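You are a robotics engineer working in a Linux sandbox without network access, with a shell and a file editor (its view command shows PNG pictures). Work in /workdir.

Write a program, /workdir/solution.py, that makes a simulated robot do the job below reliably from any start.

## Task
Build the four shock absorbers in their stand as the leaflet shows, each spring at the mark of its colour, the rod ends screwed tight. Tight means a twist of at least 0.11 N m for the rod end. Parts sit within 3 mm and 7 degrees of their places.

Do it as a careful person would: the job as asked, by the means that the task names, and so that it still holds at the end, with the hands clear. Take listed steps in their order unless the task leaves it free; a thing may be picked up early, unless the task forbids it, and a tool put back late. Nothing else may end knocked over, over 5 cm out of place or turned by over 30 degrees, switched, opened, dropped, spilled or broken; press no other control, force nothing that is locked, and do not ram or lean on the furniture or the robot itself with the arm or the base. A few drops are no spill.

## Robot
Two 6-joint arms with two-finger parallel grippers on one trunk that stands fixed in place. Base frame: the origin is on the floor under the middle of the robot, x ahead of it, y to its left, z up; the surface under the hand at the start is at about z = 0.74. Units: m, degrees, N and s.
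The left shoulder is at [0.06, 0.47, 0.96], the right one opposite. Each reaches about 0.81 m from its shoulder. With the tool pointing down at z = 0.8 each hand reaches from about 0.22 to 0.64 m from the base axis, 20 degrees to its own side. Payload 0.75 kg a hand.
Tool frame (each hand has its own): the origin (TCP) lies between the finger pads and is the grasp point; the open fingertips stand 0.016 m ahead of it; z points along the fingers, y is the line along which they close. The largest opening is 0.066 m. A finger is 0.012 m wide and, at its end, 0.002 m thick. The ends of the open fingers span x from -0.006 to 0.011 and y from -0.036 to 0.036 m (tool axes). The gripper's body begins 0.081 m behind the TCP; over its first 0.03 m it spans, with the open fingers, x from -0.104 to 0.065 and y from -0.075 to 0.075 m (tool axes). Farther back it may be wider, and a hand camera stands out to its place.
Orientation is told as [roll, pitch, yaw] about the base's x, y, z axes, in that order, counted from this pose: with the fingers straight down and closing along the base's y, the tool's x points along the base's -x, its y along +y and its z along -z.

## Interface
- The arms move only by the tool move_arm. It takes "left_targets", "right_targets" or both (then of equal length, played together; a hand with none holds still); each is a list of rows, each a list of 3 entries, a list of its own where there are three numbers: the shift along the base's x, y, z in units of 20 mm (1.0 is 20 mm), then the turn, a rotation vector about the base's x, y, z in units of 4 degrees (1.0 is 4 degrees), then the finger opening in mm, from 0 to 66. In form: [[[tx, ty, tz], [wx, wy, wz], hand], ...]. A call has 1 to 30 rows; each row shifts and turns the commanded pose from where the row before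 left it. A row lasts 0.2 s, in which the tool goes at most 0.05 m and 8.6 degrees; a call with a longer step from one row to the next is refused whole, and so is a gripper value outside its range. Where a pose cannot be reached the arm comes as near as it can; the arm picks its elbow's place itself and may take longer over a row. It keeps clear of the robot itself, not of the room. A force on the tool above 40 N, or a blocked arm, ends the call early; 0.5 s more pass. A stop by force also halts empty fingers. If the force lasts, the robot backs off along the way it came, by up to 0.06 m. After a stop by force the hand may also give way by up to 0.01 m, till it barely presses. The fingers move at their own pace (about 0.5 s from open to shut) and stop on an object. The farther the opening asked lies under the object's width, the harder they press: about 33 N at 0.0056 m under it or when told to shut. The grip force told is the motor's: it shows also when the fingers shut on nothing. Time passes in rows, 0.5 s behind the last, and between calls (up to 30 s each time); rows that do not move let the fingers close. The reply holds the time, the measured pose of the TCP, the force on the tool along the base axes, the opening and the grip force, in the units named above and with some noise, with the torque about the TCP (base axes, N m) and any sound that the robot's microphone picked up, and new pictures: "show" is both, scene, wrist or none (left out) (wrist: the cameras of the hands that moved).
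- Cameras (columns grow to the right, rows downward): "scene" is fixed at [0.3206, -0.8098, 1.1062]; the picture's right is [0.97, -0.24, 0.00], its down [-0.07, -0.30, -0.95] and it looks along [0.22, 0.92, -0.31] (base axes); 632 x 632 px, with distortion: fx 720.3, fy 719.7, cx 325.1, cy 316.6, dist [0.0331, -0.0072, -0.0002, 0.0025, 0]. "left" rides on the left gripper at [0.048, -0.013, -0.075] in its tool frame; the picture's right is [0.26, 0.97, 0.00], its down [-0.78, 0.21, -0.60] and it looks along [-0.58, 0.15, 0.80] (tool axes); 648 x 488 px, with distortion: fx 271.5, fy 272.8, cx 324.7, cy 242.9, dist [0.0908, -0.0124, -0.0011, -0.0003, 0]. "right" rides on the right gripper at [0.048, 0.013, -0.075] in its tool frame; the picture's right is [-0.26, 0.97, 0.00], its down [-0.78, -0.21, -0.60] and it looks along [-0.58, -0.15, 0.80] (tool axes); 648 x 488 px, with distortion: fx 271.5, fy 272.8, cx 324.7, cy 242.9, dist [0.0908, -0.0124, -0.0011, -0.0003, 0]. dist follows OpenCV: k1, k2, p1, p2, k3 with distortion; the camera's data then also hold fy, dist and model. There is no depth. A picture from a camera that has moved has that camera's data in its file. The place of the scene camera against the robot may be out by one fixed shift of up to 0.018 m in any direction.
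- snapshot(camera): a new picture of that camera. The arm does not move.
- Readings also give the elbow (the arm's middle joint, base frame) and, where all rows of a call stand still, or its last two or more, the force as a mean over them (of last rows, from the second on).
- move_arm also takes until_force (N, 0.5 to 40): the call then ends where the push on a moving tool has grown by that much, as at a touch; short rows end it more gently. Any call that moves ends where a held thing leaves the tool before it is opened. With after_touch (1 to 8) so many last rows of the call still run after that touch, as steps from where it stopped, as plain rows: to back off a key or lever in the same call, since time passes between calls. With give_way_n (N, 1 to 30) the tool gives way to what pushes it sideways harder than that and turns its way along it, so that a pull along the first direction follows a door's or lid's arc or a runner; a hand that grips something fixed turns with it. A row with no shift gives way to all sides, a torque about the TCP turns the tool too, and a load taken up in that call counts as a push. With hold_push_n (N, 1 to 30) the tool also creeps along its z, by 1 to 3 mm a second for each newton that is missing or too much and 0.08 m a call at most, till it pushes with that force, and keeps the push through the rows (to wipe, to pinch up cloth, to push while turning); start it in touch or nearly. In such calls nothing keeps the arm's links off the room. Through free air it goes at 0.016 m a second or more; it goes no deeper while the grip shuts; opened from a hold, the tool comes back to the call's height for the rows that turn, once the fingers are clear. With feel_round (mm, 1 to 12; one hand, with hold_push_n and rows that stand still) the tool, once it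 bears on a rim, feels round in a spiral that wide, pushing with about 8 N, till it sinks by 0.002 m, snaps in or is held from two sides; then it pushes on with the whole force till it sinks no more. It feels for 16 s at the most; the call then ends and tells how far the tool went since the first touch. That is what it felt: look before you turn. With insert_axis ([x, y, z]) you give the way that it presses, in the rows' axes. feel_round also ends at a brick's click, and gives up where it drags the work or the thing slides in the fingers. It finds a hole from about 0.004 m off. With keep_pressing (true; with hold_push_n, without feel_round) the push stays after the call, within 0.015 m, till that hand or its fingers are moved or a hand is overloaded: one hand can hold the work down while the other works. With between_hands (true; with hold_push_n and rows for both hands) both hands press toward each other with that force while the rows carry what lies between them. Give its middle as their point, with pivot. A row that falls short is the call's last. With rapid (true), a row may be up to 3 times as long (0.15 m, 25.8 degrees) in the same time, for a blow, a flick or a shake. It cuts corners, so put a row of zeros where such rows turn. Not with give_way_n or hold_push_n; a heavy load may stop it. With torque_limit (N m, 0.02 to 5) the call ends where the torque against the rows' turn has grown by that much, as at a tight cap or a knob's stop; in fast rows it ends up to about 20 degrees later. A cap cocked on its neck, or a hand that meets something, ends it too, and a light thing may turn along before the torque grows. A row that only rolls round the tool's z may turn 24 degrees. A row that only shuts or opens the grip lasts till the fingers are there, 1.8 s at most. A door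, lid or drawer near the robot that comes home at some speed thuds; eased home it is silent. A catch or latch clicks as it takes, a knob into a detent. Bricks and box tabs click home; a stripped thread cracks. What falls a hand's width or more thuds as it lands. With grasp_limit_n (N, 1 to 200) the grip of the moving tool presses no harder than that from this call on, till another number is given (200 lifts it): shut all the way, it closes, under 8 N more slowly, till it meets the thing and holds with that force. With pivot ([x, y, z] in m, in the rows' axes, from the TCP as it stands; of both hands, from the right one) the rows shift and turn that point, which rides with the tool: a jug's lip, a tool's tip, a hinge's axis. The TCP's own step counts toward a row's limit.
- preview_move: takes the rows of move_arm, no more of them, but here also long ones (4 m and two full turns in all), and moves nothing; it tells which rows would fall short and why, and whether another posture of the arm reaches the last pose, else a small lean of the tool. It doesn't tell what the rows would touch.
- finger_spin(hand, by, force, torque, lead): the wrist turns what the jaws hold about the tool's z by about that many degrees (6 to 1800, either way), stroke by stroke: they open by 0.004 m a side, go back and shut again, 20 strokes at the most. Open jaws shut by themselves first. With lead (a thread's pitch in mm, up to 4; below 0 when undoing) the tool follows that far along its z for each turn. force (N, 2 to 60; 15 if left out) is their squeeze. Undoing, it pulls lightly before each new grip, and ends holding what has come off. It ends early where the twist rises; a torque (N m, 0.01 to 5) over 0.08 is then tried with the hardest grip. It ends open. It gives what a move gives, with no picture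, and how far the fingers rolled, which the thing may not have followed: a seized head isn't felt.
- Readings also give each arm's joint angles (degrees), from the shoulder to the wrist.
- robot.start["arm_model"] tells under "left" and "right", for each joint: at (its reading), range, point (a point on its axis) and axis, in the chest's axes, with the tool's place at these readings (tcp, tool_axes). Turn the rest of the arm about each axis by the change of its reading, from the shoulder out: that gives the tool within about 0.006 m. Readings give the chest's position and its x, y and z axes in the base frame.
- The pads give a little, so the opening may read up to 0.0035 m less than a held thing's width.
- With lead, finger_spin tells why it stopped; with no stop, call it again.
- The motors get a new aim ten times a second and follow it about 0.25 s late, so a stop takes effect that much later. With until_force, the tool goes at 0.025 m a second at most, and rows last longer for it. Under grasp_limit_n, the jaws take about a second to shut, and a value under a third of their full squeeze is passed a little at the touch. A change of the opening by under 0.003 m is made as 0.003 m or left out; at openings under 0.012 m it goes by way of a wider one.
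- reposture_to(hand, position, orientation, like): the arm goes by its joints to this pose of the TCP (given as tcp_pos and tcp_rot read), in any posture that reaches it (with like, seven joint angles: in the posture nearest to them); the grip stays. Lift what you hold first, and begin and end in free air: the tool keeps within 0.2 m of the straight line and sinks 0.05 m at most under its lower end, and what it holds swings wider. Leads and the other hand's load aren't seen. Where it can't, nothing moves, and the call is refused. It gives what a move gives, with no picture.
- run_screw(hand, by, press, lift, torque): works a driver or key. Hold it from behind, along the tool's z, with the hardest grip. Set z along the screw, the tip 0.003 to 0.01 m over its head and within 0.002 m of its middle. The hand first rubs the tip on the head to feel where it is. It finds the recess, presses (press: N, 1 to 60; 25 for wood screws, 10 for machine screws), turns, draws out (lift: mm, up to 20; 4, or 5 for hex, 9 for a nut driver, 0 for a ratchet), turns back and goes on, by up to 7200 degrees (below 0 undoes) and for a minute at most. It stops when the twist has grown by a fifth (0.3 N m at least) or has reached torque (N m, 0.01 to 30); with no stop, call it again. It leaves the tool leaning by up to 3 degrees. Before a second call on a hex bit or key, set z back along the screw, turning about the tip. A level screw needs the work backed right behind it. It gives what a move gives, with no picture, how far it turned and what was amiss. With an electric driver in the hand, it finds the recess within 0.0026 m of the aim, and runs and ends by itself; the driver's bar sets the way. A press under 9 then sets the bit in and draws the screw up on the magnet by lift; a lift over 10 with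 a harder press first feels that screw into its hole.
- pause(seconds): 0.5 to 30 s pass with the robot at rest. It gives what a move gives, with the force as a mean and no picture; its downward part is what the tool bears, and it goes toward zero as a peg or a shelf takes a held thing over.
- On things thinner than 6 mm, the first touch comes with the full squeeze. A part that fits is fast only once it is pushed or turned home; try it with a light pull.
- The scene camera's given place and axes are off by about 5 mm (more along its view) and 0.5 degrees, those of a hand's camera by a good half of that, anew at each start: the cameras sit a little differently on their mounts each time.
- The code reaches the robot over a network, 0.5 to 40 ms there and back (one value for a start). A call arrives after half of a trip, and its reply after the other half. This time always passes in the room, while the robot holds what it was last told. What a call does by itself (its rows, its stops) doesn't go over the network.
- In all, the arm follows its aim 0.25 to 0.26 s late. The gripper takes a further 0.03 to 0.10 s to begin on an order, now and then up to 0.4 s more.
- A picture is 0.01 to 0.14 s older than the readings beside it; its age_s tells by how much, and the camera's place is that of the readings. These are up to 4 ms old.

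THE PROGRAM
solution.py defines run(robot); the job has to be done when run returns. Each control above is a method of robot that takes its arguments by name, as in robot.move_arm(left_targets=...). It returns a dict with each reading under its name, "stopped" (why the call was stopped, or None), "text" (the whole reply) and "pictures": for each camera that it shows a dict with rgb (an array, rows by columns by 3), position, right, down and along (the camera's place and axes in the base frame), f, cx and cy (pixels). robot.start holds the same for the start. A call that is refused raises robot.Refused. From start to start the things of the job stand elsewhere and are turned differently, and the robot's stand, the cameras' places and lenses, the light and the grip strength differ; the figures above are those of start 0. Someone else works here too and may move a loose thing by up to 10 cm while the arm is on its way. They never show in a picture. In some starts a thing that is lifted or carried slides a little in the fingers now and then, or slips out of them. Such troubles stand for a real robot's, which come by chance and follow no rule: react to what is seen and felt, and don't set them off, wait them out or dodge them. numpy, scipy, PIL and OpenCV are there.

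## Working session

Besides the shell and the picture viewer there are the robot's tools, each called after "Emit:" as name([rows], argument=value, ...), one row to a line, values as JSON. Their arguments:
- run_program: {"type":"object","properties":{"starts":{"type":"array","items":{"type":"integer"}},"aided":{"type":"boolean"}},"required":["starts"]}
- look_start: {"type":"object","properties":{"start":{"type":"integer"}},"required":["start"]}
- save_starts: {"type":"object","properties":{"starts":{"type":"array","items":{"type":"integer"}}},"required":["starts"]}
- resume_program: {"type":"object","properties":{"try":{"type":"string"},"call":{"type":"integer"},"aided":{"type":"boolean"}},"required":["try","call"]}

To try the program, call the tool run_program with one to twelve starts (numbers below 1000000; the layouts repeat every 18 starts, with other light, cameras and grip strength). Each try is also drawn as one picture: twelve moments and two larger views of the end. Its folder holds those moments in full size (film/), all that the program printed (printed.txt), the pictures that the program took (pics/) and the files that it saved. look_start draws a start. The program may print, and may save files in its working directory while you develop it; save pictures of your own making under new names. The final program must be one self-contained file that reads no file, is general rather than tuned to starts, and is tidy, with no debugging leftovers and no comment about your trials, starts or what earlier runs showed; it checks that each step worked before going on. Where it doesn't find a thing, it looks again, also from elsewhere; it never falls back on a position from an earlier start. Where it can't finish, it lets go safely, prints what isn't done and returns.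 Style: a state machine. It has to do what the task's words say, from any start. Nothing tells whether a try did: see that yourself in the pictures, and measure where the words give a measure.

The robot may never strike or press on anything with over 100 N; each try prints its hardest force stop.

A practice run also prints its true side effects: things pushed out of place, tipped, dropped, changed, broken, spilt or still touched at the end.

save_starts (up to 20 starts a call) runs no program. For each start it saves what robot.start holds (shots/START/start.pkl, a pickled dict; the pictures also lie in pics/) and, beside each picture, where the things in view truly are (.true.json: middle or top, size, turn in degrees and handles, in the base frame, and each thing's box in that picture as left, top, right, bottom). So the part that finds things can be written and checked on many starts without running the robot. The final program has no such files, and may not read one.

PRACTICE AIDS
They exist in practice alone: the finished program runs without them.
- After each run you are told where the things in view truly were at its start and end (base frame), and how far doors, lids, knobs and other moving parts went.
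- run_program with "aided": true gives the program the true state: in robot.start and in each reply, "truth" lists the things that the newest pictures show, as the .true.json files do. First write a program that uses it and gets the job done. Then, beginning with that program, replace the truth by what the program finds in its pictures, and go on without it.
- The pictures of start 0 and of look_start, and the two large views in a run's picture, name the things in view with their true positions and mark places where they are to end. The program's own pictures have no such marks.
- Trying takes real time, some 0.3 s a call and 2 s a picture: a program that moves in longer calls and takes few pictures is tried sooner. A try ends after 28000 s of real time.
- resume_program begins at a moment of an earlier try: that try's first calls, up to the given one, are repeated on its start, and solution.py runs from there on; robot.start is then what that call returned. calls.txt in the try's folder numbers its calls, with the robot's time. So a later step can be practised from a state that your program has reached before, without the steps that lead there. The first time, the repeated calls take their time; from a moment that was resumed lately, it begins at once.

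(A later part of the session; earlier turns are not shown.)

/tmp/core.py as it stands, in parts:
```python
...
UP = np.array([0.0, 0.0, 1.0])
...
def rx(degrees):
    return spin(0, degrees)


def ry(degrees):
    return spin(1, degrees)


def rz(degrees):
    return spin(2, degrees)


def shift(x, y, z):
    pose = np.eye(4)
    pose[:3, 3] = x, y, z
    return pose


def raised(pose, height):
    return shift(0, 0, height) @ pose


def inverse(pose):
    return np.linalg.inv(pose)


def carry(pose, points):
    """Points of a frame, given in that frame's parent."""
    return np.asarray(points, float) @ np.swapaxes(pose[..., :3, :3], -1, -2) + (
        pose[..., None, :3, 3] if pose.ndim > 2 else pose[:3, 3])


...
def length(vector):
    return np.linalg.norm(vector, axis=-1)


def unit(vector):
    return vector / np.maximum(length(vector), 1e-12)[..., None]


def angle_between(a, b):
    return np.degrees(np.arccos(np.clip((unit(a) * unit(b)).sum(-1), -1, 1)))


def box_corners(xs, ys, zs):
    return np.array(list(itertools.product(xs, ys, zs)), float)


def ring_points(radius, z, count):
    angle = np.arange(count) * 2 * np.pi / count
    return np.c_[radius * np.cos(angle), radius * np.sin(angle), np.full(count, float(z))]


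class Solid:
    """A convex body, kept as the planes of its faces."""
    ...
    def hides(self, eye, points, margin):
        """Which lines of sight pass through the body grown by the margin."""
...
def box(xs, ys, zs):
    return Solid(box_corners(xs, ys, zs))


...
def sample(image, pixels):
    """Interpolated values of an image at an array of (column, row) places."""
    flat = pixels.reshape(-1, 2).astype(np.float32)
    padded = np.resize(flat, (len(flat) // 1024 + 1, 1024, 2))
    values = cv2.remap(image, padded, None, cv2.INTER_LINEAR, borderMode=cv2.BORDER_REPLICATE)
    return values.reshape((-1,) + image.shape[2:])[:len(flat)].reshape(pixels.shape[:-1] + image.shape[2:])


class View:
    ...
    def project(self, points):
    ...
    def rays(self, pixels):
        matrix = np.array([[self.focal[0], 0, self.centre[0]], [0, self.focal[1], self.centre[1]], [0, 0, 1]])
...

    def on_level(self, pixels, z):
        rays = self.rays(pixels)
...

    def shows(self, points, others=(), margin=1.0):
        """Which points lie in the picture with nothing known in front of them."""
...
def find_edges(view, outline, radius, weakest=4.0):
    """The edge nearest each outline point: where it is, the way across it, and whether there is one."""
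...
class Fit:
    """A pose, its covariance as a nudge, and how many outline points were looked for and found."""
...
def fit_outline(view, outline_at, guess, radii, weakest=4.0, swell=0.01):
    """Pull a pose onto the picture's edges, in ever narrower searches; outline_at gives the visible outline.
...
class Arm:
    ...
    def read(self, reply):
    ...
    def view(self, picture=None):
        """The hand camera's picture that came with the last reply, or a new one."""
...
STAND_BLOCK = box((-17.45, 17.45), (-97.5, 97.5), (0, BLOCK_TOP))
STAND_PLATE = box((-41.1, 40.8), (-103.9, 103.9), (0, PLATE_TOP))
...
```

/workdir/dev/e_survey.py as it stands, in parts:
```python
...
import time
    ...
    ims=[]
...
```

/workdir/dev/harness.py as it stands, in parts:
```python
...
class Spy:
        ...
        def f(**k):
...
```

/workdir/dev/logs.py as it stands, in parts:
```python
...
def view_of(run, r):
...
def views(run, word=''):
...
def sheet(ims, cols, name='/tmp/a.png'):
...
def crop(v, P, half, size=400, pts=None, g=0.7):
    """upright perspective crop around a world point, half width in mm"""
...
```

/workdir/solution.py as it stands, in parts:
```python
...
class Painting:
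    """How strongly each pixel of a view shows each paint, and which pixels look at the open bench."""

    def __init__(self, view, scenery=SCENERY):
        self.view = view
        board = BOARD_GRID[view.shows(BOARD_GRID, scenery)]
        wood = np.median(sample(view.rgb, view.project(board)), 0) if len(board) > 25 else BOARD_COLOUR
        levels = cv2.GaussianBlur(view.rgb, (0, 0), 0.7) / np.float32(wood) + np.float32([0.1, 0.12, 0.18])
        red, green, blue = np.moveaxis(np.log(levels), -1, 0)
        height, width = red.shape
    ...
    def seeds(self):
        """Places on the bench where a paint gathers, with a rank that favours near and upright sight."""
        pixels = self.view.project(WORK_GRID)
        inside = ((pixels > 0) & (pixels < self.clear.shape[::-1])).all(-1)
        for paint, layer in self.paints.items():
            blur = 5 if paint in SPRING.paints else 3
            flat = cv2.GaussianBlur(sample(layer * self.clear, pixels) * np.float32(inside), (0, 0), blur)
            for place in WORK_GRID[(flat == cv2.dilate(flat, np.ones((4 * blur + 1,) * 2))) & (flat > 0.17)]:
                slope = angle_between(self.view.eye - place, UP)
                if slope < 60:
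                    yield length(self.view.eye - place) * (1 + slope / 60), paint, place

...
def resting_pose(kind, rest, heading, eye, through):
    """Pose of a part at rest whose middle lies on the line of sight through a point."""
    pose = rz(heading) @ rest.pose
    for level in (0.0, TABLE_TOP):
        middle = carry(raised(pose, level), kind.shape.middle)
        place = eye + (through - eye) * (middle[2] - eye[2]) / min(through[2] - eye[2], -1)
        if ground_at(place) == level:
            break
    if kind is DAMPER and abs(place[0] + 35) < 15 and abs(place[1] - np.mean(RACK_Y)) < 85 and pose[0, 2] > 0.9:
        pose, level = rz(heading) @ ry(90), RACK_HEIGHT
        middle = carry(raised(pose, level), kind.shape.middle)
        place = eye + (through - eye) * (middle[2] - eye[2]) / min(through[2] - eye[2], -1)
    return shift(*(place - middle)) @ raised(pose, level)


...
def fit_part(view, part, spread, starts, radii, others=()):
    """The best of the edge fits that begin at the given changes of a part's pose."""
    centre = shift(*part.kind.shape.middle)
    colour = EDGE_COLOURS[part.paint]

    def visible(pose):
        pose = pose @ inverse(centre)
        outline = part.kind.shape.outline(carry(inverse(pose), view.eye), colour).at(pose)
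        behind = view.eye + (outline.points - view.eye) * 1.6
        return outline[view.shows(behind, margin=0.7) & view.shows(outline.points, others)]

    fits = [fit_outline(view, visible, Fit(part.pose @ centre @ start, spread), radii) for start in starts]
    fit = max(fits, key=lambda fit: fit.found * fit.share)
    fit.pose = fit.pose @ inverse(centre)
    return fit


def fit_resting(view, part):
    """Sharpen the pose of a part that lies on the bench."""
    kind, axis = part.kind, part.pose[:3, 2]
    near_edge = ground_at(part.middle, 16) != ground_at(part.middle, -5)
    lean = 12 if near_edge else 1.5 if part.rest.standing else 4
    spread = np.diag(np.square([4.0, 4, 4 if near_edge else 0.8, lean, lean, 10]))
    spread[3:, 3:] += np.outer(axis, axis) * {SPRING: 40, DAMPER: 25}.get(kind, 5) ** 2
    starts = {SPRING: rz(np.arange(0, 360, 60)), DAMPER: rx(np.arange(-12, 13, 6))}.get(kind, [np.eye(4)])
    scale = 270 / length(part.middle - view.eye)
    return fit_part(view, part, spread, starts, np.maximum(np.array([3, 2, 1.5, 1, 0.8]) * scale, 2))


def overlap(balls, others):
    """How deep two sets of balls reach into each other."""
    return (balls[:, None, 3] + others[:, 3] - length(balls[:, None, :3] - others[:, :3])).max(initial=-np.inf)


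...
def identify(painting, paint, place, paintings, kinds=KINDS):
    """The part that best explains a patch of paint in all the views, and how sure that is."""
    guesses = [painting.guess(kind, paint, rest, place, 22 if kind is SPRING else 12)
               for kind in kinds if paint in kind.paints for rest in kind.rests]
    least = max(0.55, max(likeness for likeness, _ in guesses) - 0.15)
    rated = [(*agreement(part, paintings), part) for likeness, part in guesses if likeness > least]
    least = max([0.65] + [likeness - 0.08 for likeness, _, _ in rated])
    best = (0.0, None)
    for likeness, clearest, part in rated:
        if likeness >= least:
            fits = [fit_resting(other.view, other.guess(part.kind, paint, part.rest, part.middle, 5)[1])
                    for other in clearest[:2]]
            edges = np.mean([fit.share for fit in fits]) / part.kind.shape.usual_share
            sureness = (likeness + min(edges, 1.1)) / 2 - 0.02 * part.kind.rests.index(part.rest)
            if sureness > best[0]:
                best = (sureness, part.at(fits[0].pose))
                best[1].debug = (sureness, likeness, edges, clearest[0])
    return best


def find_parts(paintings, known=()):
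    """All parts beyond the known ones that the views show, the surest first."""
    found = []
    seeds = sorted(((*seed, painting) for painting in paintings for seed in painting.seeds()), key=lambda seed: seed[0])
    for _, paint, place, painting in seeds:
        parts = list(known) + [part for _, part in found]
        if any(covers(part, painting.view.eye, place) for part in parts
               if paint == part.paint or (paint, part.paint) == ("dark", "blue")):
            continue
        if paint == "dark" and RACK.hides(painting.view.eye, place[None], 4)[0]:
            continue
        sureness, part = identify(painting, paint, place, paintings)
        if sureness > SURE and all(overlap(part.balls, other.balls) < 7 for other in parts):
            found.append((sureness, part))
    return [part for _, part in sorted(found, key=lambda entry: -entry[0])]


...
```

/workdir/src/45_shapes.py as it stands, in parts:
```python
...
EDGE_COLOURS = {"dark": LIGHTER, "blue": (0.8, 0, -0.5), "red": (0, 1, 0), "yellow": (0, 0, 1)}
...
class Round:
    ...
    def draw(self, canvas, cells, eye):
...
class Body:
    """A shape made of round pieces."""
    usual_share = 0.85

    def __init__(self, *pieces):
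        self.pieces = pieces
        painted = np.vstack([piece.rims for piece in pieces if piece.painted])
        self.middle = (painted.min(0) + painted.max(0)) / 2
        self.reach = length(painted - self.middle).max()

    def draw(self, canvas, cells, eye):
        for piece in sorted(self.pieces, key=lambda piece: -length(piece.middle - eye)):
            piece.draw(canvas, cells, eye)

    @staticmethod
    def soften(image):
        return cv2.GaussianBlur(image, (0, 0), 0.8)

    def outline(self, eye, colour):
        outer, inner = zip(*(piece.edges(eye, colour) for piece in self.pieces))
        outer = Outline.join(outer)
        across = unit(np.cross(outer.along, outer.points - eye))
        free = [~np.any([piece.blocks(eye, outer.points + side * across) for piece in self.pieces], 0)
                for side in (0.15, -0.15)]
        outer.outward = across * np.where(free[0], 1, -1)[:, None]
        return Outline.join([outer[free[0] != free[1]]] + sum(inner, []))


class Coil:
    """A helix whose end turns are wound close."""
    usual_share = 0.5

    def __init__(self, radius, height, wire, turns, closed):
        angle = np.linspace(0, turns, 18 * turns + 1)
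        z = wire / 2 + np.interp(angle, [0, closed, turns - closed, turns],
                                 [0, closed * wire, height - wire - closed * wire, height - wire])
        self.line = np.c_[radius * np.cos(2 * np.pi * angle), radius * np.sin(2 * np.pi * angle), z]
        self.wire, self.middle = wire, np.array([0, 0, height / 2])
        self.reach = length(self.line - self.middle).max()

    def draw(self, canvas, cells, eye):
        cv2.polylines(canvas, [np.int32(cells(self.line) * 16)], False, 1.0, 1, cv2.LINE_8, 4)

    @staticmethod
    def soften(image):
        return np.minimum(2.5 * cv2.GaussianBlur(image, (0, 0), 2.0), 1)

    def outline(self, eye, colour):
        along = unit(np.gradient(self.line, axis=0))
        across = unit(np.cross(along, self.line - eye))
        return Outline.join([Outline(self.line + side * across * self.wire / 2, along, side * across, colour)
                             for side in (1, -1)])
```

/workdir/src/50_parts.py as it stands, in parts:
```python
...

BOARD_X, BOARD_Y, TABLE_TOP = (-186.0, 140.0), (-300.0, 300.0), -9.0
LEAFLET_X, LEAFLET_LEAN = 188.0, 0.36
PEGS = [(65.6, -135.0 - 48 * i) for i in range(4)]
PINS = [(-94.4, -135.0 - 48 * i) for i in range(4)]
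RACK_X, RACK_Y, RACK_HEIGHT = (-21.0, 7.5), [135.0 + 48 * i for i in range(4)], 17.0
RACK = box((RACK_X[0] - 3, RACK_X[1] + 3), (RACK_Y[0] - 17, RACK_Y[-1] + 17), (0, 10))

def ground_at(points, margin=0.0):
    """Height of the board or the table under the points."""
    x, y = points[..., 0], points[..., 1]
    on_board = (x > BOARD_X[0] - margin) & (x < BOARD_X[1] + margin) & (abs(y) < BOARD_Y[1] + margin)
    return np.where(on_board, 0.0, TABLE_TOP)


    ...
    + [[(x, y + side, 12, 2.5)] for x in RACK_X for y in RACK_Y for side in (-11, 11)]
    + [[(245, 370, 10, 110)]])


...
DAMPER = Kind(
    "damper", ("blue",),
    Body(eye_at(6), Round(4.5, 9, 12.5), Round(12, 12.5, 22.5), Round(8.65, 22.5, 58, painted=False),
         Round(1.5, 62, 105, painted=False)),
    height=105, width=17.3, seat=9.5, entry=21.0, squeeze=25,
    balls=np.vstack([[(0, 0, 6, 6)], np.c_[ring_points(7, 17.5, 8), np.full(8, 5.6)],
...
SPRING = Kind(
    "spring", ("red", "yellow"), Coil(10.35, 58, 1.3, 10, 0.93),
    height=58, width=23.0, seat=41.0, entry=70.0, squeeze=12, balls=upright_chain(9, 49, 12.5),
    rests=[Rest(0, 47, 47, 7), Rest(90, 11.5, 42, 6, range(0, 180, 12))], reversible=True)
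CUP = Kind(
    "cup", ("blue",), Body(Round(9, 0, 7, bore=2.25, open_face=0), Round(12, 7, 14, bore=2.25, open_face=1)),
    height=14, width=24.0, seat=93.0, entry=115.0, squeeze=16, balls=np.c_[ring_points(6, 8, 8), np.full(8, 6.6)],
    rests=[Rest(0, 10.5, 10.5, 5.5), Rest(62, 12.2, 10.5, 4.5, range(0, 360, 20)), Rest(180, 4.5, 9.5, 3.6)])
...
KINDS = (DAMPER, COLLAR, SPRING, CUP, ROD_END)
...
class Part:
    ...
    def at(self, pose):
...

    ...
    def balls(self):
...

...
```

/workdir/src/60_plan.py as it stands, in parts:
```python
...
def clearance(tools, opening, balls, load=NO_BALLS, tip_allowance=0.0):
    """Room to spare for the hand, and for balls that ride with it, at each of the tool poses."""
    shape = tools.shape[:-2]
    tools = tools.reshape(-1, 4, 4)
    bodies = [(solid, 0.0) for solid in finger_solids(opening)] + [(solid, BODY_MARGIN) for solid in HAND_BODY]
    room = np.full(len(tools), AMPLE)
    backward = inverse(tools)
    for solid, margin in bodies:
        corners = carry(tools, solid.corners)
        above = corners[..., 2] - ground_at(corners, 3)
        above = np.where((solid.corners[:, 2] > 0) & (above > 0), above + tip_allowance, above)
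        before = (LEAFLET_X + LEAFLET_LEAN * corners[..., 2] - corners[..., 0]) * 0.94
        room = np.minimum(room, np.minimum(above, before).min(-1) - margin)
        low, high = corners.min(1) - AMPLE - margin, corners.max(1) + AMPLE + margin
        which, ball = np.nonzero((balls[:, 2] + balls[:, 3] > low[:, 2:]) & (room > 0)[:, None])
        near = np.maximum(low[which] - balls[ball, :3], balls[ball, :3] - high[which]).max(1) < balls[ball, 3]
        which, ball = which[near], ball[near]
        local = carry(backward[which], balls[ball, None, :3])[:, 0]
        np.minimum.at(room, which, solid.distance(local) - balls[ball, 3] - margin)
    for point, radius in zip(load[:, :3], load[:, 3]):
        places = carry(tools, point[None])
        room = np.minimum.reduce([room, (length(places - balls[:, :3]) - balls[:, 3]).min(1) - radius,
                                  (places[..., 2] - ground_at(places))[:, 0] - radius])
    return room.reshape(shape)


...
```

View /tmp/a.png

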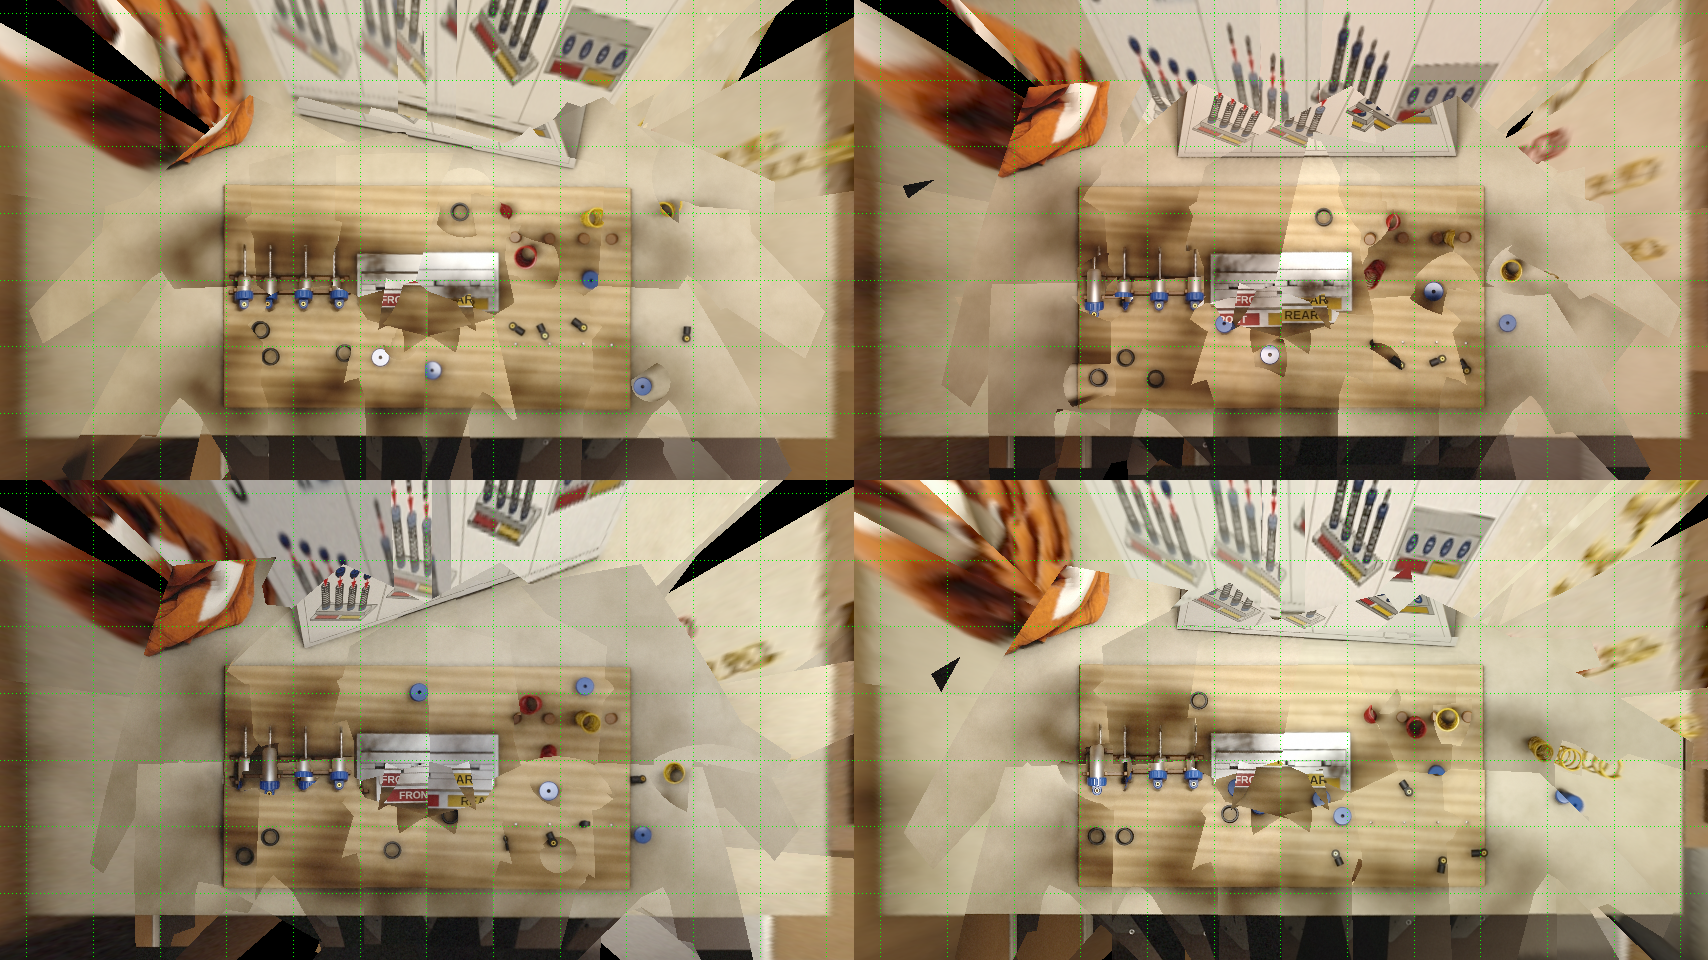

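```bash
cd /workdir; cat > src/70_sight.py <<'E'
# ---------------------------------------------------------------- finding parts

BOARD_COLOUR = np.array([170.0, 130, 76])
BOARD_GRID = box_corners(np.arange(-170, 131, 15), np.arange(-285, 286, 15), [0])
TABLE_GRID = np.stack(np.meshgrid(np.arange(*TABLE_X, 2.0), np.arange(*TABLE_Y, 2.0), [5.0]), -1)[:, :, 0]
SCENERY = [STAND_PLATE, STAND_BLOCK, TOY]
HALO = 4
SURE = 0.8


def ramp(values, low, high):
    return np.clip((values - low) / (high - low), 0, 1)


def standing_out(layer, size):
    """By how much the patches narrower than so many pixels exceed their surroundings."""
    return cv2.morphologyEx(layer, cv2.MORPH_TOPHAT, np.ones((int(size) | 1,) * 2, np.uint8))


class Painting:
    """How strongly each pixel of a view shows each paint, and which pixels look at the open bench."""

    def __init__(self, view, scenery=SCENERY):
        self.view = view
        height, width = view.rgb.shape[:2]
        pixels = np.stack(np.meshgrid(np.arange(1.5, width, 4), np.arange(1.5, height, 4)), -1)
        ground = view.on_level(pixels, TABLE_TOP)
        clear = (ground[:, 0] > TABLE_X[0]) & (ground[:, 0] < TABLE_X[1] + 40) & (abs(ground[:, 1]) < TABLE_Y[1])
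        for solid in view.screens + list(scenery):
            clear[clear] = ~solid.hides(view.eye, ground[clear], 1.5)
        self.clear = np.float32(cv2.resize(np.float32(clear.reshape(pixels.shape[:2])), (width, height)) > 0.8)
        board = BOARD_GRID[view.shows(BOARD_GRID, scenery)]
        wood = np.median(sample(view.rgb, view.project(board)), 0) if len(board) > 25 else BOARD_COLOUR
        levels = cv2.GaussianBlur(view.rgb, (0, 0), 0.7) / np.float32(wood) + np.float32([0.1, 0.12, 0.18])
        red, green, blue = np.moveaxis(np.log(levels), -1, 0) * self.clear
        scale = view.focal[0] / max(view.eye[2], 70)
        self.paints = {"blue": ramp(blue - red, 0.6, 0.95),
                       "red": ramp(standing_out(red - green, 40 * scale), 0.25, 0.65),
                       "yellow": ramp(standing_out(green - blue, 40 * scale), 0.2, 0.55),
                       "dark": ramp(standing_out(-red, 22 * scale), 0.4, 0.95) * ramp(blue - red, -0.15, 0.1)}
        self.paints["dark"] *= 1 - cv2.dilate(ramp(blue - red, 0.8, 1.1), np.ones((3, 3), np.uint8))

    def seeds(self):
        """Places on the bench where a paint gathers, with a rank that favours near and upright sight."""
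        near = length(TABLE_GRID[:, 0, 1:2] - self.view.eye[1]) < 330
        grid = TABLE_GRID[near]
        pixels = self.view.project(grid)
        inside = np.float32(((pixels > 0) & (pixels < self.clear.shape[::-1])).all(-1))
        for paint, layer in self.paints.items():
            blur = 5 if paint in SPRING.paints else 3
            flat = cv2.GaussianBlur(sample(layer, pixels) * inside, (0, 0), blur)
            for place in grid[(flat == cv2.dilate(flat, np.ones((4 * blur + 1,) * 2))) & (flat > 0.5 / blur)]:
                slope = angle_between(self.view.eye - place, UP)
                if slope < 60:
                    yield length(self.view.eye - place) * (1 + slope / 60), paint, place

    def match(self, part, poses, slide):
        """Slide a part's silhouettes over the picture; gives each one's likeness, share in sight and middle."""
        shape, eye = part.kind.shape, self.view.eye
        middle = carry(poses[0], shape.middle)
        distance, ahead = length(middle - eye), unit(middle - eye)
        right = unit(np.cross(ahead, self.view.pose[:3, 1]))
        axes = np.array([right, np.cross(ahead, right), ahead])
        half = int(shape.reach * 1.1) + HALO + 2
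        ticks = np.arange(-half - slide, half + slide + 1.0)
        pixels = self.view.project(middle + axes[0] * ticks[:, None] + axes[1] * ticks[:, None, None])
        clear, paint = (cv2.remap(layer, np.float32(pixels), None, cv2.INTER_LINEAR)
                        for layer in (self.clear, self.paints[part.paint]))
        paint = shape.soften(paint)
        brush = cv2.getStructuringElement(cv2.MORPH_ELLIPSE, (2 * HALO + 1,) * 2)
        results = []
        for pose in poses:
            turn, origin = axes @ pose[:3, :3], axes @ (pose[:3, 3] - eye)

            def cells(points):
                local = points @ turn.T + origin
                return local[:, :2] / local[:, 2:] * distance + half

            drawn = np.zeros((2 * half + 1,) * 2, np.float32)
            shape.draw(drawn, cells, -origin @ turn)
            drawn = shape.soften(drawn)
            common, own, other = (cv2.matchTemplate(image, pattern, cv2.TM_CCORR) for image, pattern in (
                (paint * clear, drawn), (clear, drawn ** 2), (paint ** 2 * clear, cv2.dilate(np.float32(drawn > 0.2), brush))))
            whole = (drawn ** 2).sum() + 1e-3
            gain = np.clip(common / (own + 1e-3), shape.faintest, 1)
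            likeness = 2 * gain * common / (gain ** 2 * (own + 0.15 * (whole - own)) + other)
            row, column = np.unravel_index(np.argmax(likeness), likeness.shape)
            results.append((likeness[row, column], own[row, column] / whole,
                            middle + axes[0] * (column - slide) + axes[1] * (row - slide)))
        return [np.array(column) for column in zip(*results)]

    def guess(self, part, headings, place, slide):
        """The heading and the pose at which a resting part fits best near a line of sight, and its likeness."""
        likeness, share, middles = self.match(part, [resting_pose(part, heading, self.view.eye, place)
                                                     for heading in headings], slide)
        best = np.argmax(likeness * (share > 0.5))
        return likeness[best] * (share[best] > 0.5), part.at(resting_pose(part, headings[best], self.view.eye, middles[best]))


def resting_pose(part, heading, eye, through):
    """Pose of a part at rest whose middle lies on the line of sight through a point."""
    def placed(pose):
        middle = carry(pose, part.kind.shape.middle)
        place = eye + (through - eye) * (middle[2] - eye[2]) / min(through[2] - eye[2], -1)
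        return shift(*(place - middle)) @ pose, place

    pose, place = placed(rz(heading) @ part.rest.pose)
    if ground_at(place) < 0:
        return placed(raised(pose, TABLE_TOP))[0]
    if part.kind is DAMPER and RACK.distance(place * [1, 1, 0] + [35, 0, 5]) < 0 and pose[0, 2] > 0.9:
        return placed(raised(rz(heading) @ ry(90), RACK_HEIGHT))[0]
    return pose


def agreement(part, paintings):
    """The heading that the nearest views agree on, its likeness there, and those views, the clearest first."""
    middle, headings = part.middle, part.rest.headings
    around = middle + ring_points(0.5 * part.kind.shape.reach, 0, 8)
    ranks = [length(middle - other.view.eye) / (other.view.shows(around).mean() + 1e-6) ** 2 for other in paintings]
    nearest = [paintings[index] for index in np.argsort(ranks)[:3] if ranks[index] < 600]
    if not nearest:
        return 0.0, 0, []
    poses = [resting_pose(part, heading, middle + 100 * UP, middle) for heading in headings]
    likeness, share, _ = (np.array(column) for column in zip(*(other.match(part, poses, 5) for other in nearest)))
    weight = share ** 3 * likeness ** 2 + 1e-6
    mean = (weight * likeness).sum(0) / (weight.sum(0) + 0.02)
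    best = np.argmax(mean)
    return mean[best], headings[best], [nearest[index] for index in np.argsort(-weight[:, best]) if share[index, best] > 0.6]


def fit_part(view, part, spread, starts, radii, others=()):
    """The best of the edge fits that begin at the given changes of a part's pose."""
    centre = shift(*part.kind.shape.middle)
    colour = EDGE_COLOURS[part.paint]

    def visible(pose):
        pose = pose @ inverse(centre)
        outline = part.kind.shape.outline(carry(inverse(pose), view.eye), colour).at(pose)
        behind = view.eye + (outline.points - view.eye) * 1.6
        return outline[view.shows(behind, margin=0.7) & view.shows(outline.points, others)]

    fits = [fit_outline(view, visible, Fit(part.pose @ centre @ start, spread), radii, swell=0.5) for start in starts]
    fit = max(fits, key=lambda fit: fit.found * fit.share)
    fit.pose = fit.pose @ inverse(centre)
    return fit


def fit_resting(view, part):
    """Sharpen the pose of a part that lies on the bench."""
    kind, axis = part.kind, part.pose[:3, 2]
    near_edge = ground_at(part.middle, 16) != ground_at(part.middle, -5)
    lean = 10 if near_edge else 1.0 if part.rest.standing else 3
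    spread = np.diag(np.square([4.0, 4, 3 if near_edge else 0.5, lean, lean, 10]))
    spread[3:, 3:] += np.outer(axis, axis) * {SPRING: 40, DAMPER: 25}.get(kind, 5) ** 2
    starts = {SPRING: rz(np.arange(0, 360, 60)), DAMPER: rx(np.arange(-12, 13, 6))}.get(kind, [np.eye(4)])
    scale = 270 / length(part.middle - view.eye)
    return fit_part(view, part, spread, starts, np.maximum(np.array([3, 2, 1.5, 1, 0.8]) * scale, 2))


def overlap(balls, others):
    """How deep two sets of balls reach into each other."""
    return (balls[:, None, 3] + others[:, 3] - length(balls[:, None, :3] - others[:, :3])).max(initial=-np.inf)


def covers(part, eye, place):
    way = unit(place - eye)
    return (length(np.cross(part.balls[:, :3] - eye, way)) < part.balls[:, 3] + 5).any()


def identify(painting, paint, place, paintings, kinds=KINDS):
    """The part that best explains a patch of paint in all the views, and how sure that is."""
    guesses = [painting.guess(Part(kind, paint, None, rest), rest.headings, place, 22 if kind is SPRING else 12)
               for kind in kinds if paint in kind.paints for rest in kind.rests]
    least = max(0.6, max(likeness for likeness, _ in guesses) - 0.15)
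    rated = [(*agreement(part, paintings), part) for likeness, part in guesses if likeness > least]
    least = max([0.7] + [entry[0] - 0.08 for entry in rated])
    best = (0.0, None)
    for likeness, heading, clearest, part in rated:
        if likeness < least or not clearest:
            continue
        parts = [other.guess(part, [heading], part.middle, 5)[1] for other in clearest[:2]]
        if part.kind is SPRING:
            sureness, part = likeness, parts[0]
        else:
            fits = [fit_resting(other.view, part) for other, part in zip(clearest, parts)]
            sureness = (likeness + min(sum(fit.found for fit in fits) / (0.85 * sum(fit.sought for fit in fits) + 5), 1.1)) / 2
            part = part.at(max(fits, key=lambda fit: fit.found * fit.share).pose)
        sureness -= 0.02 * part.kind.rests.index(part.rest)
        if sureness > best[0]:
            best = (sureness, part)
            part.debug = (sureness, likeness, len(clearest), clearest[0])
    return best


def find_parts(paintings, known=()):
    """All parts beyond the known ones that the views show, the surest first."""
    found = []
    seeds = sorted(((*seed, painting) for painting in paintings for seed in painting.seeds()), key=lambda seed: seed[0])
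    for _, paint, place, painting in seeds:
        parts = list(known) + [part for _, part in found]
        if any(covers(part, painting.view.eye, place) for part in parts
               if paint == part.paint or (paint == "dark" and part.kind in (DAMPER, CUP))):
            continue
        if paint == "dark" and RACK.hides(painting.view.eye, place[None], 4)[0]:
            continue
        sureness, part = identify(painting, paint, place, paintings)
        if sureness > SURE - 0.1:
            rivals = [entry for entry in found if overlap(part.balls, entry[1].balls) > 7]
            if all(sureness > entry[0] for entry in rivals) and all(overlap(part.balls, other.balls) < 7 for other in known):
                found = [entry for entry in found if entry not in rivals] + [(sureness, part)]
    return [part for _, part in sorted(found, key=lambda entry: -entry[0])]


E
python - <<'E'
s=open('src/45_shapes.py').read()
s=s.replace("usual_share = 0.85","faintest = 0.8").replace("usual_share = 0.5","faintest = 0.4")
open('src/45_shapes.py','w').write(s)
s=open('src/50_parts.py').read()
s=s.replace("BOARD_X, BOARD_Y, TABLE_TOP = (-186.0, 140.0), (-300.0, 300.0), -9.0","BOARD_X, BOARD_Y = (-186.0, 140.0), (-300.0, 300.0)\nTABLE_X, TABLE_Y, TABLE_TOP = (-230.0, 230.0), (-600.0, 600.0), -9.0")
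s=s.replace("\n\n\ndef ground_at","\nTOY = box((160, 400), (255, 480), (TABLE_TOP, 120))\n\n\ndef ground_at")
open('src/50_parts.py','w').write(s)
E
time python dev/e_all.py
```

```text
108 10s[4, 4, 7, 4, 4] err 2.5 max 4.2 | OFF cup [-100.   22.    7.] [ 1.37 -1.86  3.53] tilt 56/0 | LOW spring [-25. 259.  29.] [0.83 0.83 3.  ] | LOW spring [-14. 162.  29.] [0.78 0.78 3.  ] | LOW spring [-26. 203.  12.] [0.77 0.79 3.  ] | LOW cup [-99.  20.  11.] [0.72 0.88 3.  ]
109 10s[4, 4, 8, 4, 4] err 1.8 max 3.3 | LOW spring [-32. 259.  29.] [0.83 0.83 3.  ] | LOW spring [-24. 208.  12.] [0.82 0.84 2.  ] | LOW spring [-19. 163.  29.] [0.77 0.77 3.  ] | LOW spring [ 19. 263.  29.] [0.71 0.71 3.  ]
110 11s[4, 4, 7, 4, 5] err 1.3 max 2.3 | LOW spring [-33. 257.  29.] [0.84 0.84 1.  ] | LOW spring [ 18. 204.  29.] [0.8 0.8 2. ] | LOW rod end [  25. -312.    3.] [0.76 0.85 3.  ] | LOW spring [-40. 165.  29.] [0.71 0.71 3.  ]
111 13s[4, 5, 10, 4, 5] err 1.3 max 3.7 | LOW spring [-31. 258.  29.] [0.86 0.86 1.  ] | LOW spring [-156.  299.   29.] [0.84 0.84 1.  ] | LOW spring [ 17. 208.  29.] [0.8 0.8 3. ] | LOW collar [233. -27.   3.] [0.76 0.73 1.  ] | LOW rod end [237.  66.  -3.] [0.73 0.76 1.  ] | LOW spring [-29. 206.  29.] [0.73 0.73 3.  ] | LOW spring [-30. 158.  29.] [0.72 0.72 3.  ] | LOW spring [ -99. -298.   29.] [0.7 0.7 3. ]
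112 11s[4, 4, 8, 4, 4] err 2.5 max 9.9 | OFF collar [-121.   80.    4.] [5.72 1.32 8.03] tilt 83/0 | LOW spring [-27. 258.  29.] [0.81 0.81 3.  ] | LOW spring [-24. 206.  29.] [0.81 0.81 2.  ] | LOW damper [-41. 280.  17.] [0.79 0.88 3.  ] | LOW spring [-30. 157.  29.] [0.72 0.72 3.  ] | LOW spring [-50. 299.  29.] [0.7 0.7 2. ]
113 11s[4, 4, 9, 4, 4] err 1.9 max 3.4 | LOW cup [-130.  -65.    7.] [0.91 0.9  3.  ] | LOW spring [-19. 211.  12.] [0.81 0.83 2.  ] | LOW spring [-12. 165.  29.] [0.79 0.79 3.  ] | LOW spring [ -7. 261.  12.] [0.77 0.79 3.  ] | LOW spring [ 20. 119.  29.] [0.75 0.75 2.  ] | LOW spring [ 223. -224.    2.] [0.73 0.75 1.  ]
114 10s[4, 4, 10, 4, 4] err 3.6 max 6.0 | LOW spring [-26. 258.  29.] [0.84 0.84 3.  ] | LOW cup [-141.  -99.    7.] [0.78 0.94 3.  ] | LOW spring [-21. 162.  29.] [0.78 0.78 3.  ] | LOW spring [ 29. 121.  29.] [0.74 0.74 2.  ] | LOW spring [-35. 300.  29.] [0.73 0.73 2.  ] | LOW spring [ 15. 265.  29.] [0.72 0.72 3.  ] | LOW spring [-32. 216.  11.] [0.7  0.72 2.  ]
115 13s[4, 4, 12, 4, 5] err 1.2 max 3.2 | LOW spring [-156.  297.   29.] [0.83 0.83 1.  ] | LOW spring [-22. 256.  12.] [0.83 0.85 1.  ] | LOW spring [ 25. 263.  29.] [0.82 0.82 1.  ] | LOW spring [-29. 160.  29.] [0.77 0.77 3.  ] | LOW spring [ 26. 206.  29.] [0.77 0.77 3.  ] | LOW spring [-83. 295.  29.] [0.74 0.74 1.  ] | LOW rod end [-31. 290.   6.] [0.72 0.76 2.  ] | LOW spring [ 27. 167.  29.] [0.71 0.71 3.  ] | LOW spring [-116.  293.   29.] [0.7 0.7 1. ]
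116 10s[4, 4, 7, 4, 4] err 2.0 max 3.0 | LOW spring [-29. 208.  29.] [0.8 0.8 2. ] | LOW spring [-38. 258.  29.] [0.78 0.78 3.  ] | LOW spring [-27. 156.  29.] [0.77 0.77 3.  ]
117 11s[4, 4, 8, 4, 4] err 1.8 max 3.2 | LOW spring [-21. 208.  11.] [0.81 0.83 2.  ] | LOW spring [-20. 258.  29.] [0.78 0.78 3.  ] | LOW spring [-148.  268.   12.] [0.73 0.75 3.  ] | LOW spring [ -5. 165.  12.] [0.72 0.74 3.  ]
118 13s[4, 5, 9, 4, 6] err 1.7 max 3.5 | LOW collar [239. 112.   3.] [0.89 0.78 1.  ] | LOW spring [-34. 259.  29.] [0.85 0.85 1.  ] | LOW spring [-74. 286.  29.] [0.82 0.82 1.  ] | LOW rod end [238. -23.  -3.] [0.8  0.77 1.  ] | LOW spring [ 22. 210.  29.] [0.78 0.78 2.  ] | LOW rod end [237.  91.  -3.] [0.77 0.78 1.  ] | LOW spring [-17. 211.  12.] [0.73 0.75 3.  ] | LOW spring [-43. 164.  29.] [0.71 0.71 3.  ]
119 15s[4, 7, 9, 4, 6] err 2.0 max 4.9 | OFF cup [-108. -324.   -2.] [-3.39 -0.18  3.57] tilt 60/0 | LOW collar [236. 117.   3.] [0.91 0.78 1.  ] | LOW spring [-35. 256.  29.] [0.86 0.86 1.  ] | LOW spring [ 31. 277.  12.] [0.83 0.85 1.  ] | LOW collar [238. 135.   3.] [0.8  0.81 1.  ] | LOW spring [ 15. 213.  12.] [0.8  0.82 2.  ] | LOW rod end [-109.  310.    3.] [0.8  0.71 1.  ] | LOW spring [-156.  299.   29.] [0.79 0.79 2.  ] | LOW collar [239. 154.   3.] [0.77 0.84 1.  ] | LOW cup [-112. -324.    2.] [0.75 0.97 1.  ] | LOW rod end [195. 194.   3.] [0.73 0.72 1.  ] | LOW spring [-39. 165.  29.] [0.71 0.71 3.  ]
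120 13s[4, 4, 8, 4, 4] err 1.6 max 2.5 | LOW spring [-38. 256.  29.] [0.89 0.89 1.  ] | LOW spring [ 26. 221.  29.] [0.76 0.76 3.  ] | LOW spring [ 38. 301.  20.] [0.73 0.73 3.  ] | LOW spring [-29. 206.  29.] [0.72 0.72 3.  ]
121 15s[4, 5, 11, 4, 5] err 1.3 max 3.9 | OFF cup [ 90. -76.   7.] [1.44 0.32 3.57] tilt 56/0 | LOW collar [240.  93.   3.] [0.9  0.77 1.  ] | LOW spring [ 18. 207.  29.] [0.82 0.82 2.  ] | LOW spring [ -86. -220.   29.] [0.8 0.8 3. ] | LOW spring [-14. 257.  12.] [0.8  0.82 1.  ] | LOW spring [-77. 294.  29.] [0.79 0.79 1.  ] | LOW rod end [230.  -5.   3.] [0.77 0.77 1.  ] | LOW spring [-27. 157.  29.] [0.75 0.75 3.  ] | LOW cup [ 91. -76.  11.] [0.73 0.96 1.  ] | LOW spring [ 29. 162.  29.] [0.73 0.73 3.  ] | LOW spring [-42. 217.  29.] [0.71 0.71 3.  ]
122 12s[4, 4, 9, 4, 5] err 1.6 max 3.0 | MISS spring [  45. -132.   29.] tilt 0 | LOW spring [-37. 255.  29.] [0.88 0.88 1.  ] | LOW spring [ 26. 262.  29.] [0.82 0.82 2.  ] | LOW spring [ 22. 198.  29.] [0.8 0.8 2. ] | LOW damper [-40. 182.  17.] [0.8  0.88 3.  ] | LOW cup [-84.  50.   7.] [0.79 0.96 3.  ] | LOW spring [ -9. 161.  12.] [0.77 0.79 3.  ] | LOW spring [ -85. -292.   29.] [0.76 0.76 3.  ] | LOW spring [-45. 216.  29.] [0.73 0.73 3.  ] | LOW rod end [ 178. -215.   -3.] [0.71 0.74 2.  ]
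123 11s[4, 4, 9, 4, 5] err 1.4 max 2.7 | LOW spring [-32. 256.  29.] [0.85 0.85 1.  ] | LOW spring [ 24. 262.  29.] [0.83 0.83 1.  ] | LOW rod end [  55. -234.   12.] [0.78 0.86 3.  ] | LOW spring [ 29. 197.  12.] [0.76 0.78 3.  ] | LOW spring [-15. 208.  12.] [0.74 0.76 3.  ] | LOW spring [-27. 158.  29.] [0.71 0.71 3.  ]
124 10s[4, 4, 8, 3, 5] err 1.9 max 4.0 | MISS cup [ -55. -419.   -2.] tilt 0 | LOW spring [-32. 256.  29.] [0.88 0.88 1.  ] | LOW spring [ 19. 199.  29.] [0.83 0.83 2.  ] | LOW spring [-14. 160.  12.] [0.77 0.79 3.  ] | LOW rod end [-27. 289.   6.] [0.74 0.75 2.  ] | LOW spring [ -3. 204.  29.] [0.73 0.73 3.  ]
125 9s[4, 4, 8, 4, 4] err 1.9 max 3.0 | LOW spring [-30. 253.  29.] [0.8 0.8 3. ] | LOW spring [-23. 160.  29.] [0.8 0.8 3. ] | LOW spring [-12. 203.  29.] [0.77 0.77 3.  ] | LOW spring [-80. 248.  12.] [0.73 0.75 3.  ]
real	1m49.348s
user	3m26.940s
sys	0m1.228s
```

View /tmp/a.png

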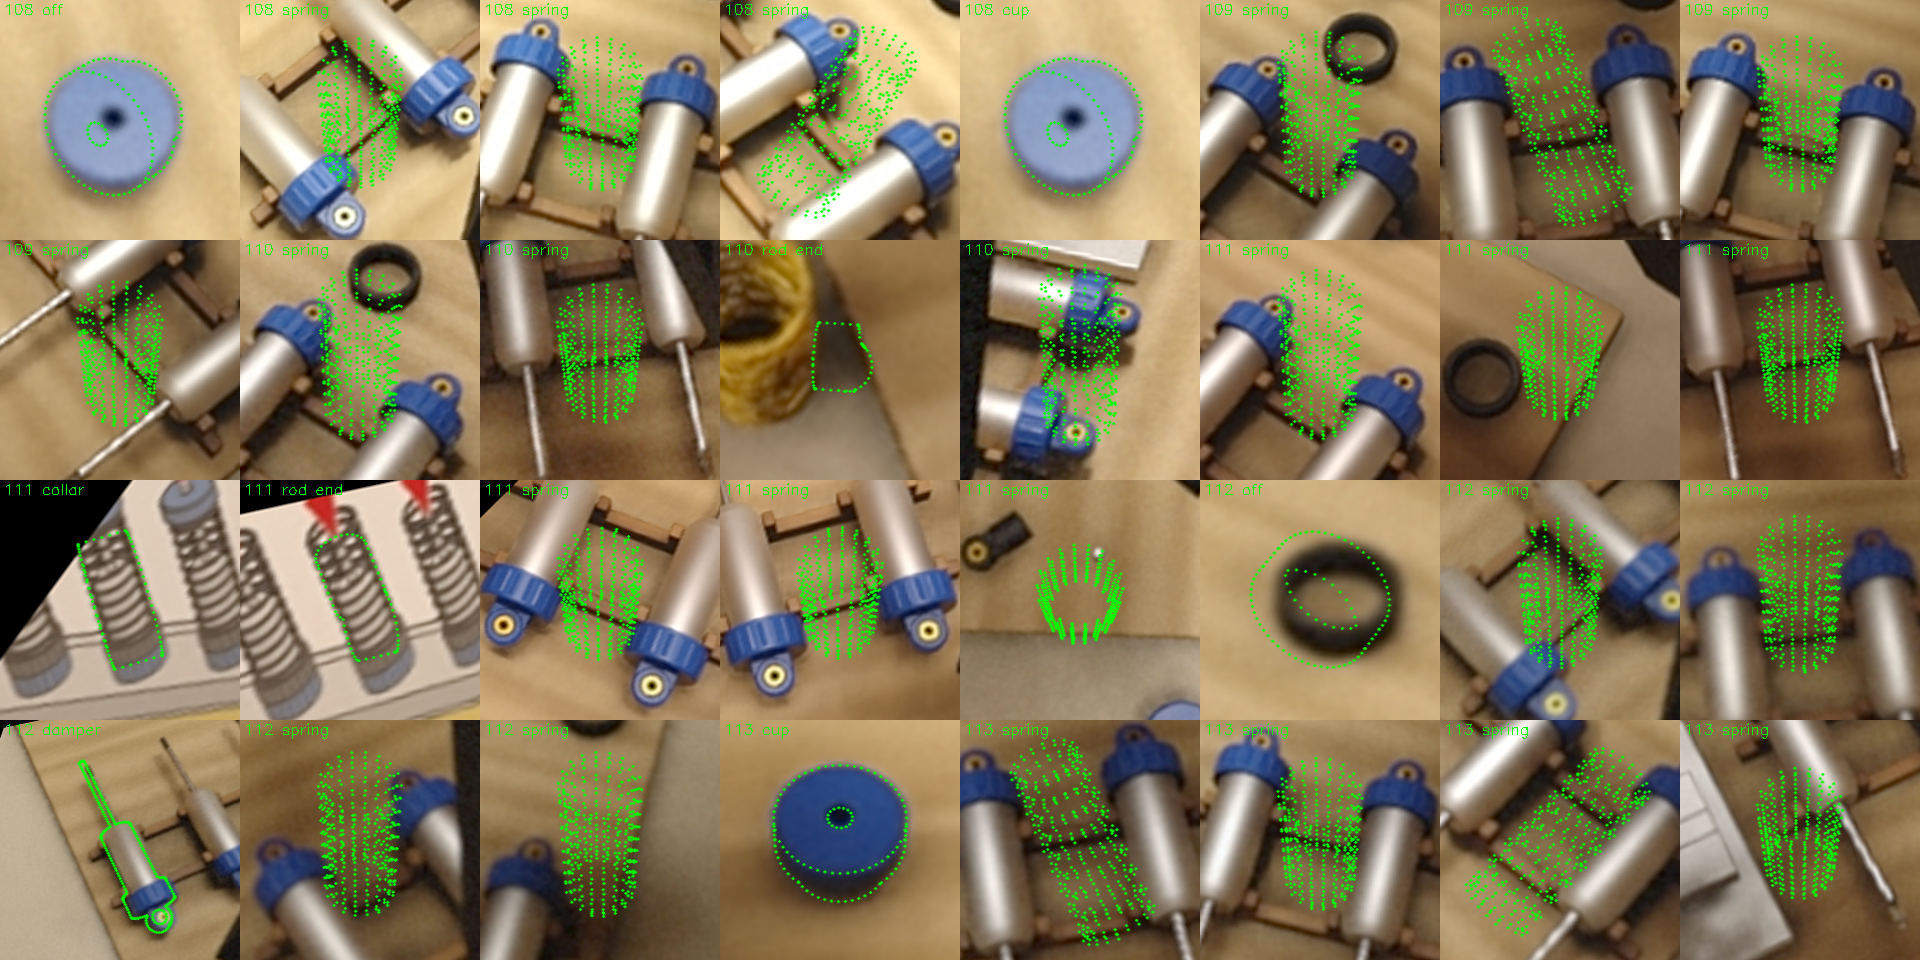

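```bash
cd /workdir; python - <<'E'
s=open('src/70_sight.py').read()
s=s.replace('''    return cv2.morphologyEx(layer, cv2.MORPH_TOPHAT, np.ones((int(size) | 1,) * 2, np.uint8))''','''    return np.minimum(cv2.morphologyEx(layer, cv2.MORPH_TOPHAT, np.ones((int(size) | 1,) * 2, np.uint8)), layer + 0.13)''')
s=s.replace("SCENERY = [STAND_PLATE, STAND_BLOCK, TOY]","SCENERY = [STAND_PLATE, STAND_BLOCK, TOY, LEAFLET]")
open('src/70_sight.py','w').write(s)
s=open('src/50_parts.py').read()
s=s.replace("LEAFLET_X, LEAFLET_LEAN = 188.0, 0.36\n","")
s=s.replace("\nTOY =","\nLEAFLET = Solid([(x, y, z) for x, z in ((186, TABLE_TOP), (400, TABLE_TOP), (290, 280)) for y in (-225, 225)])\nTOY =")
s=s.replace('''
    + [[(245, 370, 10, 110)]])''',")")
open('src/50_parts.py','w').write(s)
s=open('src/60_plan.py').read()
s=s.replace("        before = (LEAFLET_X + LEAFLET_LEAN * corners[..., 2] - corners[..., 0]) * 0.94\n","        before = np.minimum(LEAFLET.distance(corners), TOY.distance(corners))\n")
open('src/60_plan.py','w').write(s)
E
cat > /tmp/t.py <<'E'
__name__='x'
exec(open('/workdir/dev/e_survey.py').read())
ims=[]
cases=[('033_start108',(-100,22,7)),('034_start121',(90,-76,7)),('034_start119',(-108,-324,-2)),('034_start122',(-85,50,7))]
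for run,c in cases:
    run='/workdir/runs/'+run; c=np.array(c,float)
    vs=sorted([v for v in (view_of(run,r) for r in views(run,'survey')) if v.shows(c[None]).all()],key=lambda v:length(v.eye-c))
    for v in vs[:2]:
        P=Painting(v); l,p=P.guess(Part(CUP,'blue',None,CUP.rests[0]),[0],c,8); f=fit_resting(v,p); p=p.at(f.pose)
        o=CUP.shape.outline(carry(inverse(p.pose),v.eye),EDGE_COLOURS['blue']).at(p.pose); t,ac,ok=find_edges(v,o,2.5)
        d=length(p.middle-v.eye); E=v.eye+unit(v.rays(t[ok]))*d
        print(run[-3:],'%.2f %.2f'%(l,f.share),f.sought,np.percentile(((t-v.project(o.points))*ac).sum(1)[ok],[10,30,50,70,90]))
        ims.append(crop(v,p.middle,18,400,[(o.points,(0,255,0)),(E,(255,0,0))]))
sheet(ims,4)
E
python /tmp/t.py
```

```text
108 0.59 0.64 86 [0.06 0.22 0.4  0.59 0.74]
108 0.96 0.87 99 [-0.44 -0.29 -0.14  0.08  0.48]
121 0.99 0.16 100 [0.08 0.63 0.72 0.87 1.01]
119 0.98 0.16 101 [-0.29  0.33  0.42  0.51  0.73]
119 0.94 0.70 64 [-0.57 -0.15 -0.02  0.4   1.13]
122 0.98 0.19 86 [-0.22  0.19  0.45  0.69  0.83]
122 0.00 0.90 71 [-1.42 -1.12 -0.71 -0.41  0.95]
```

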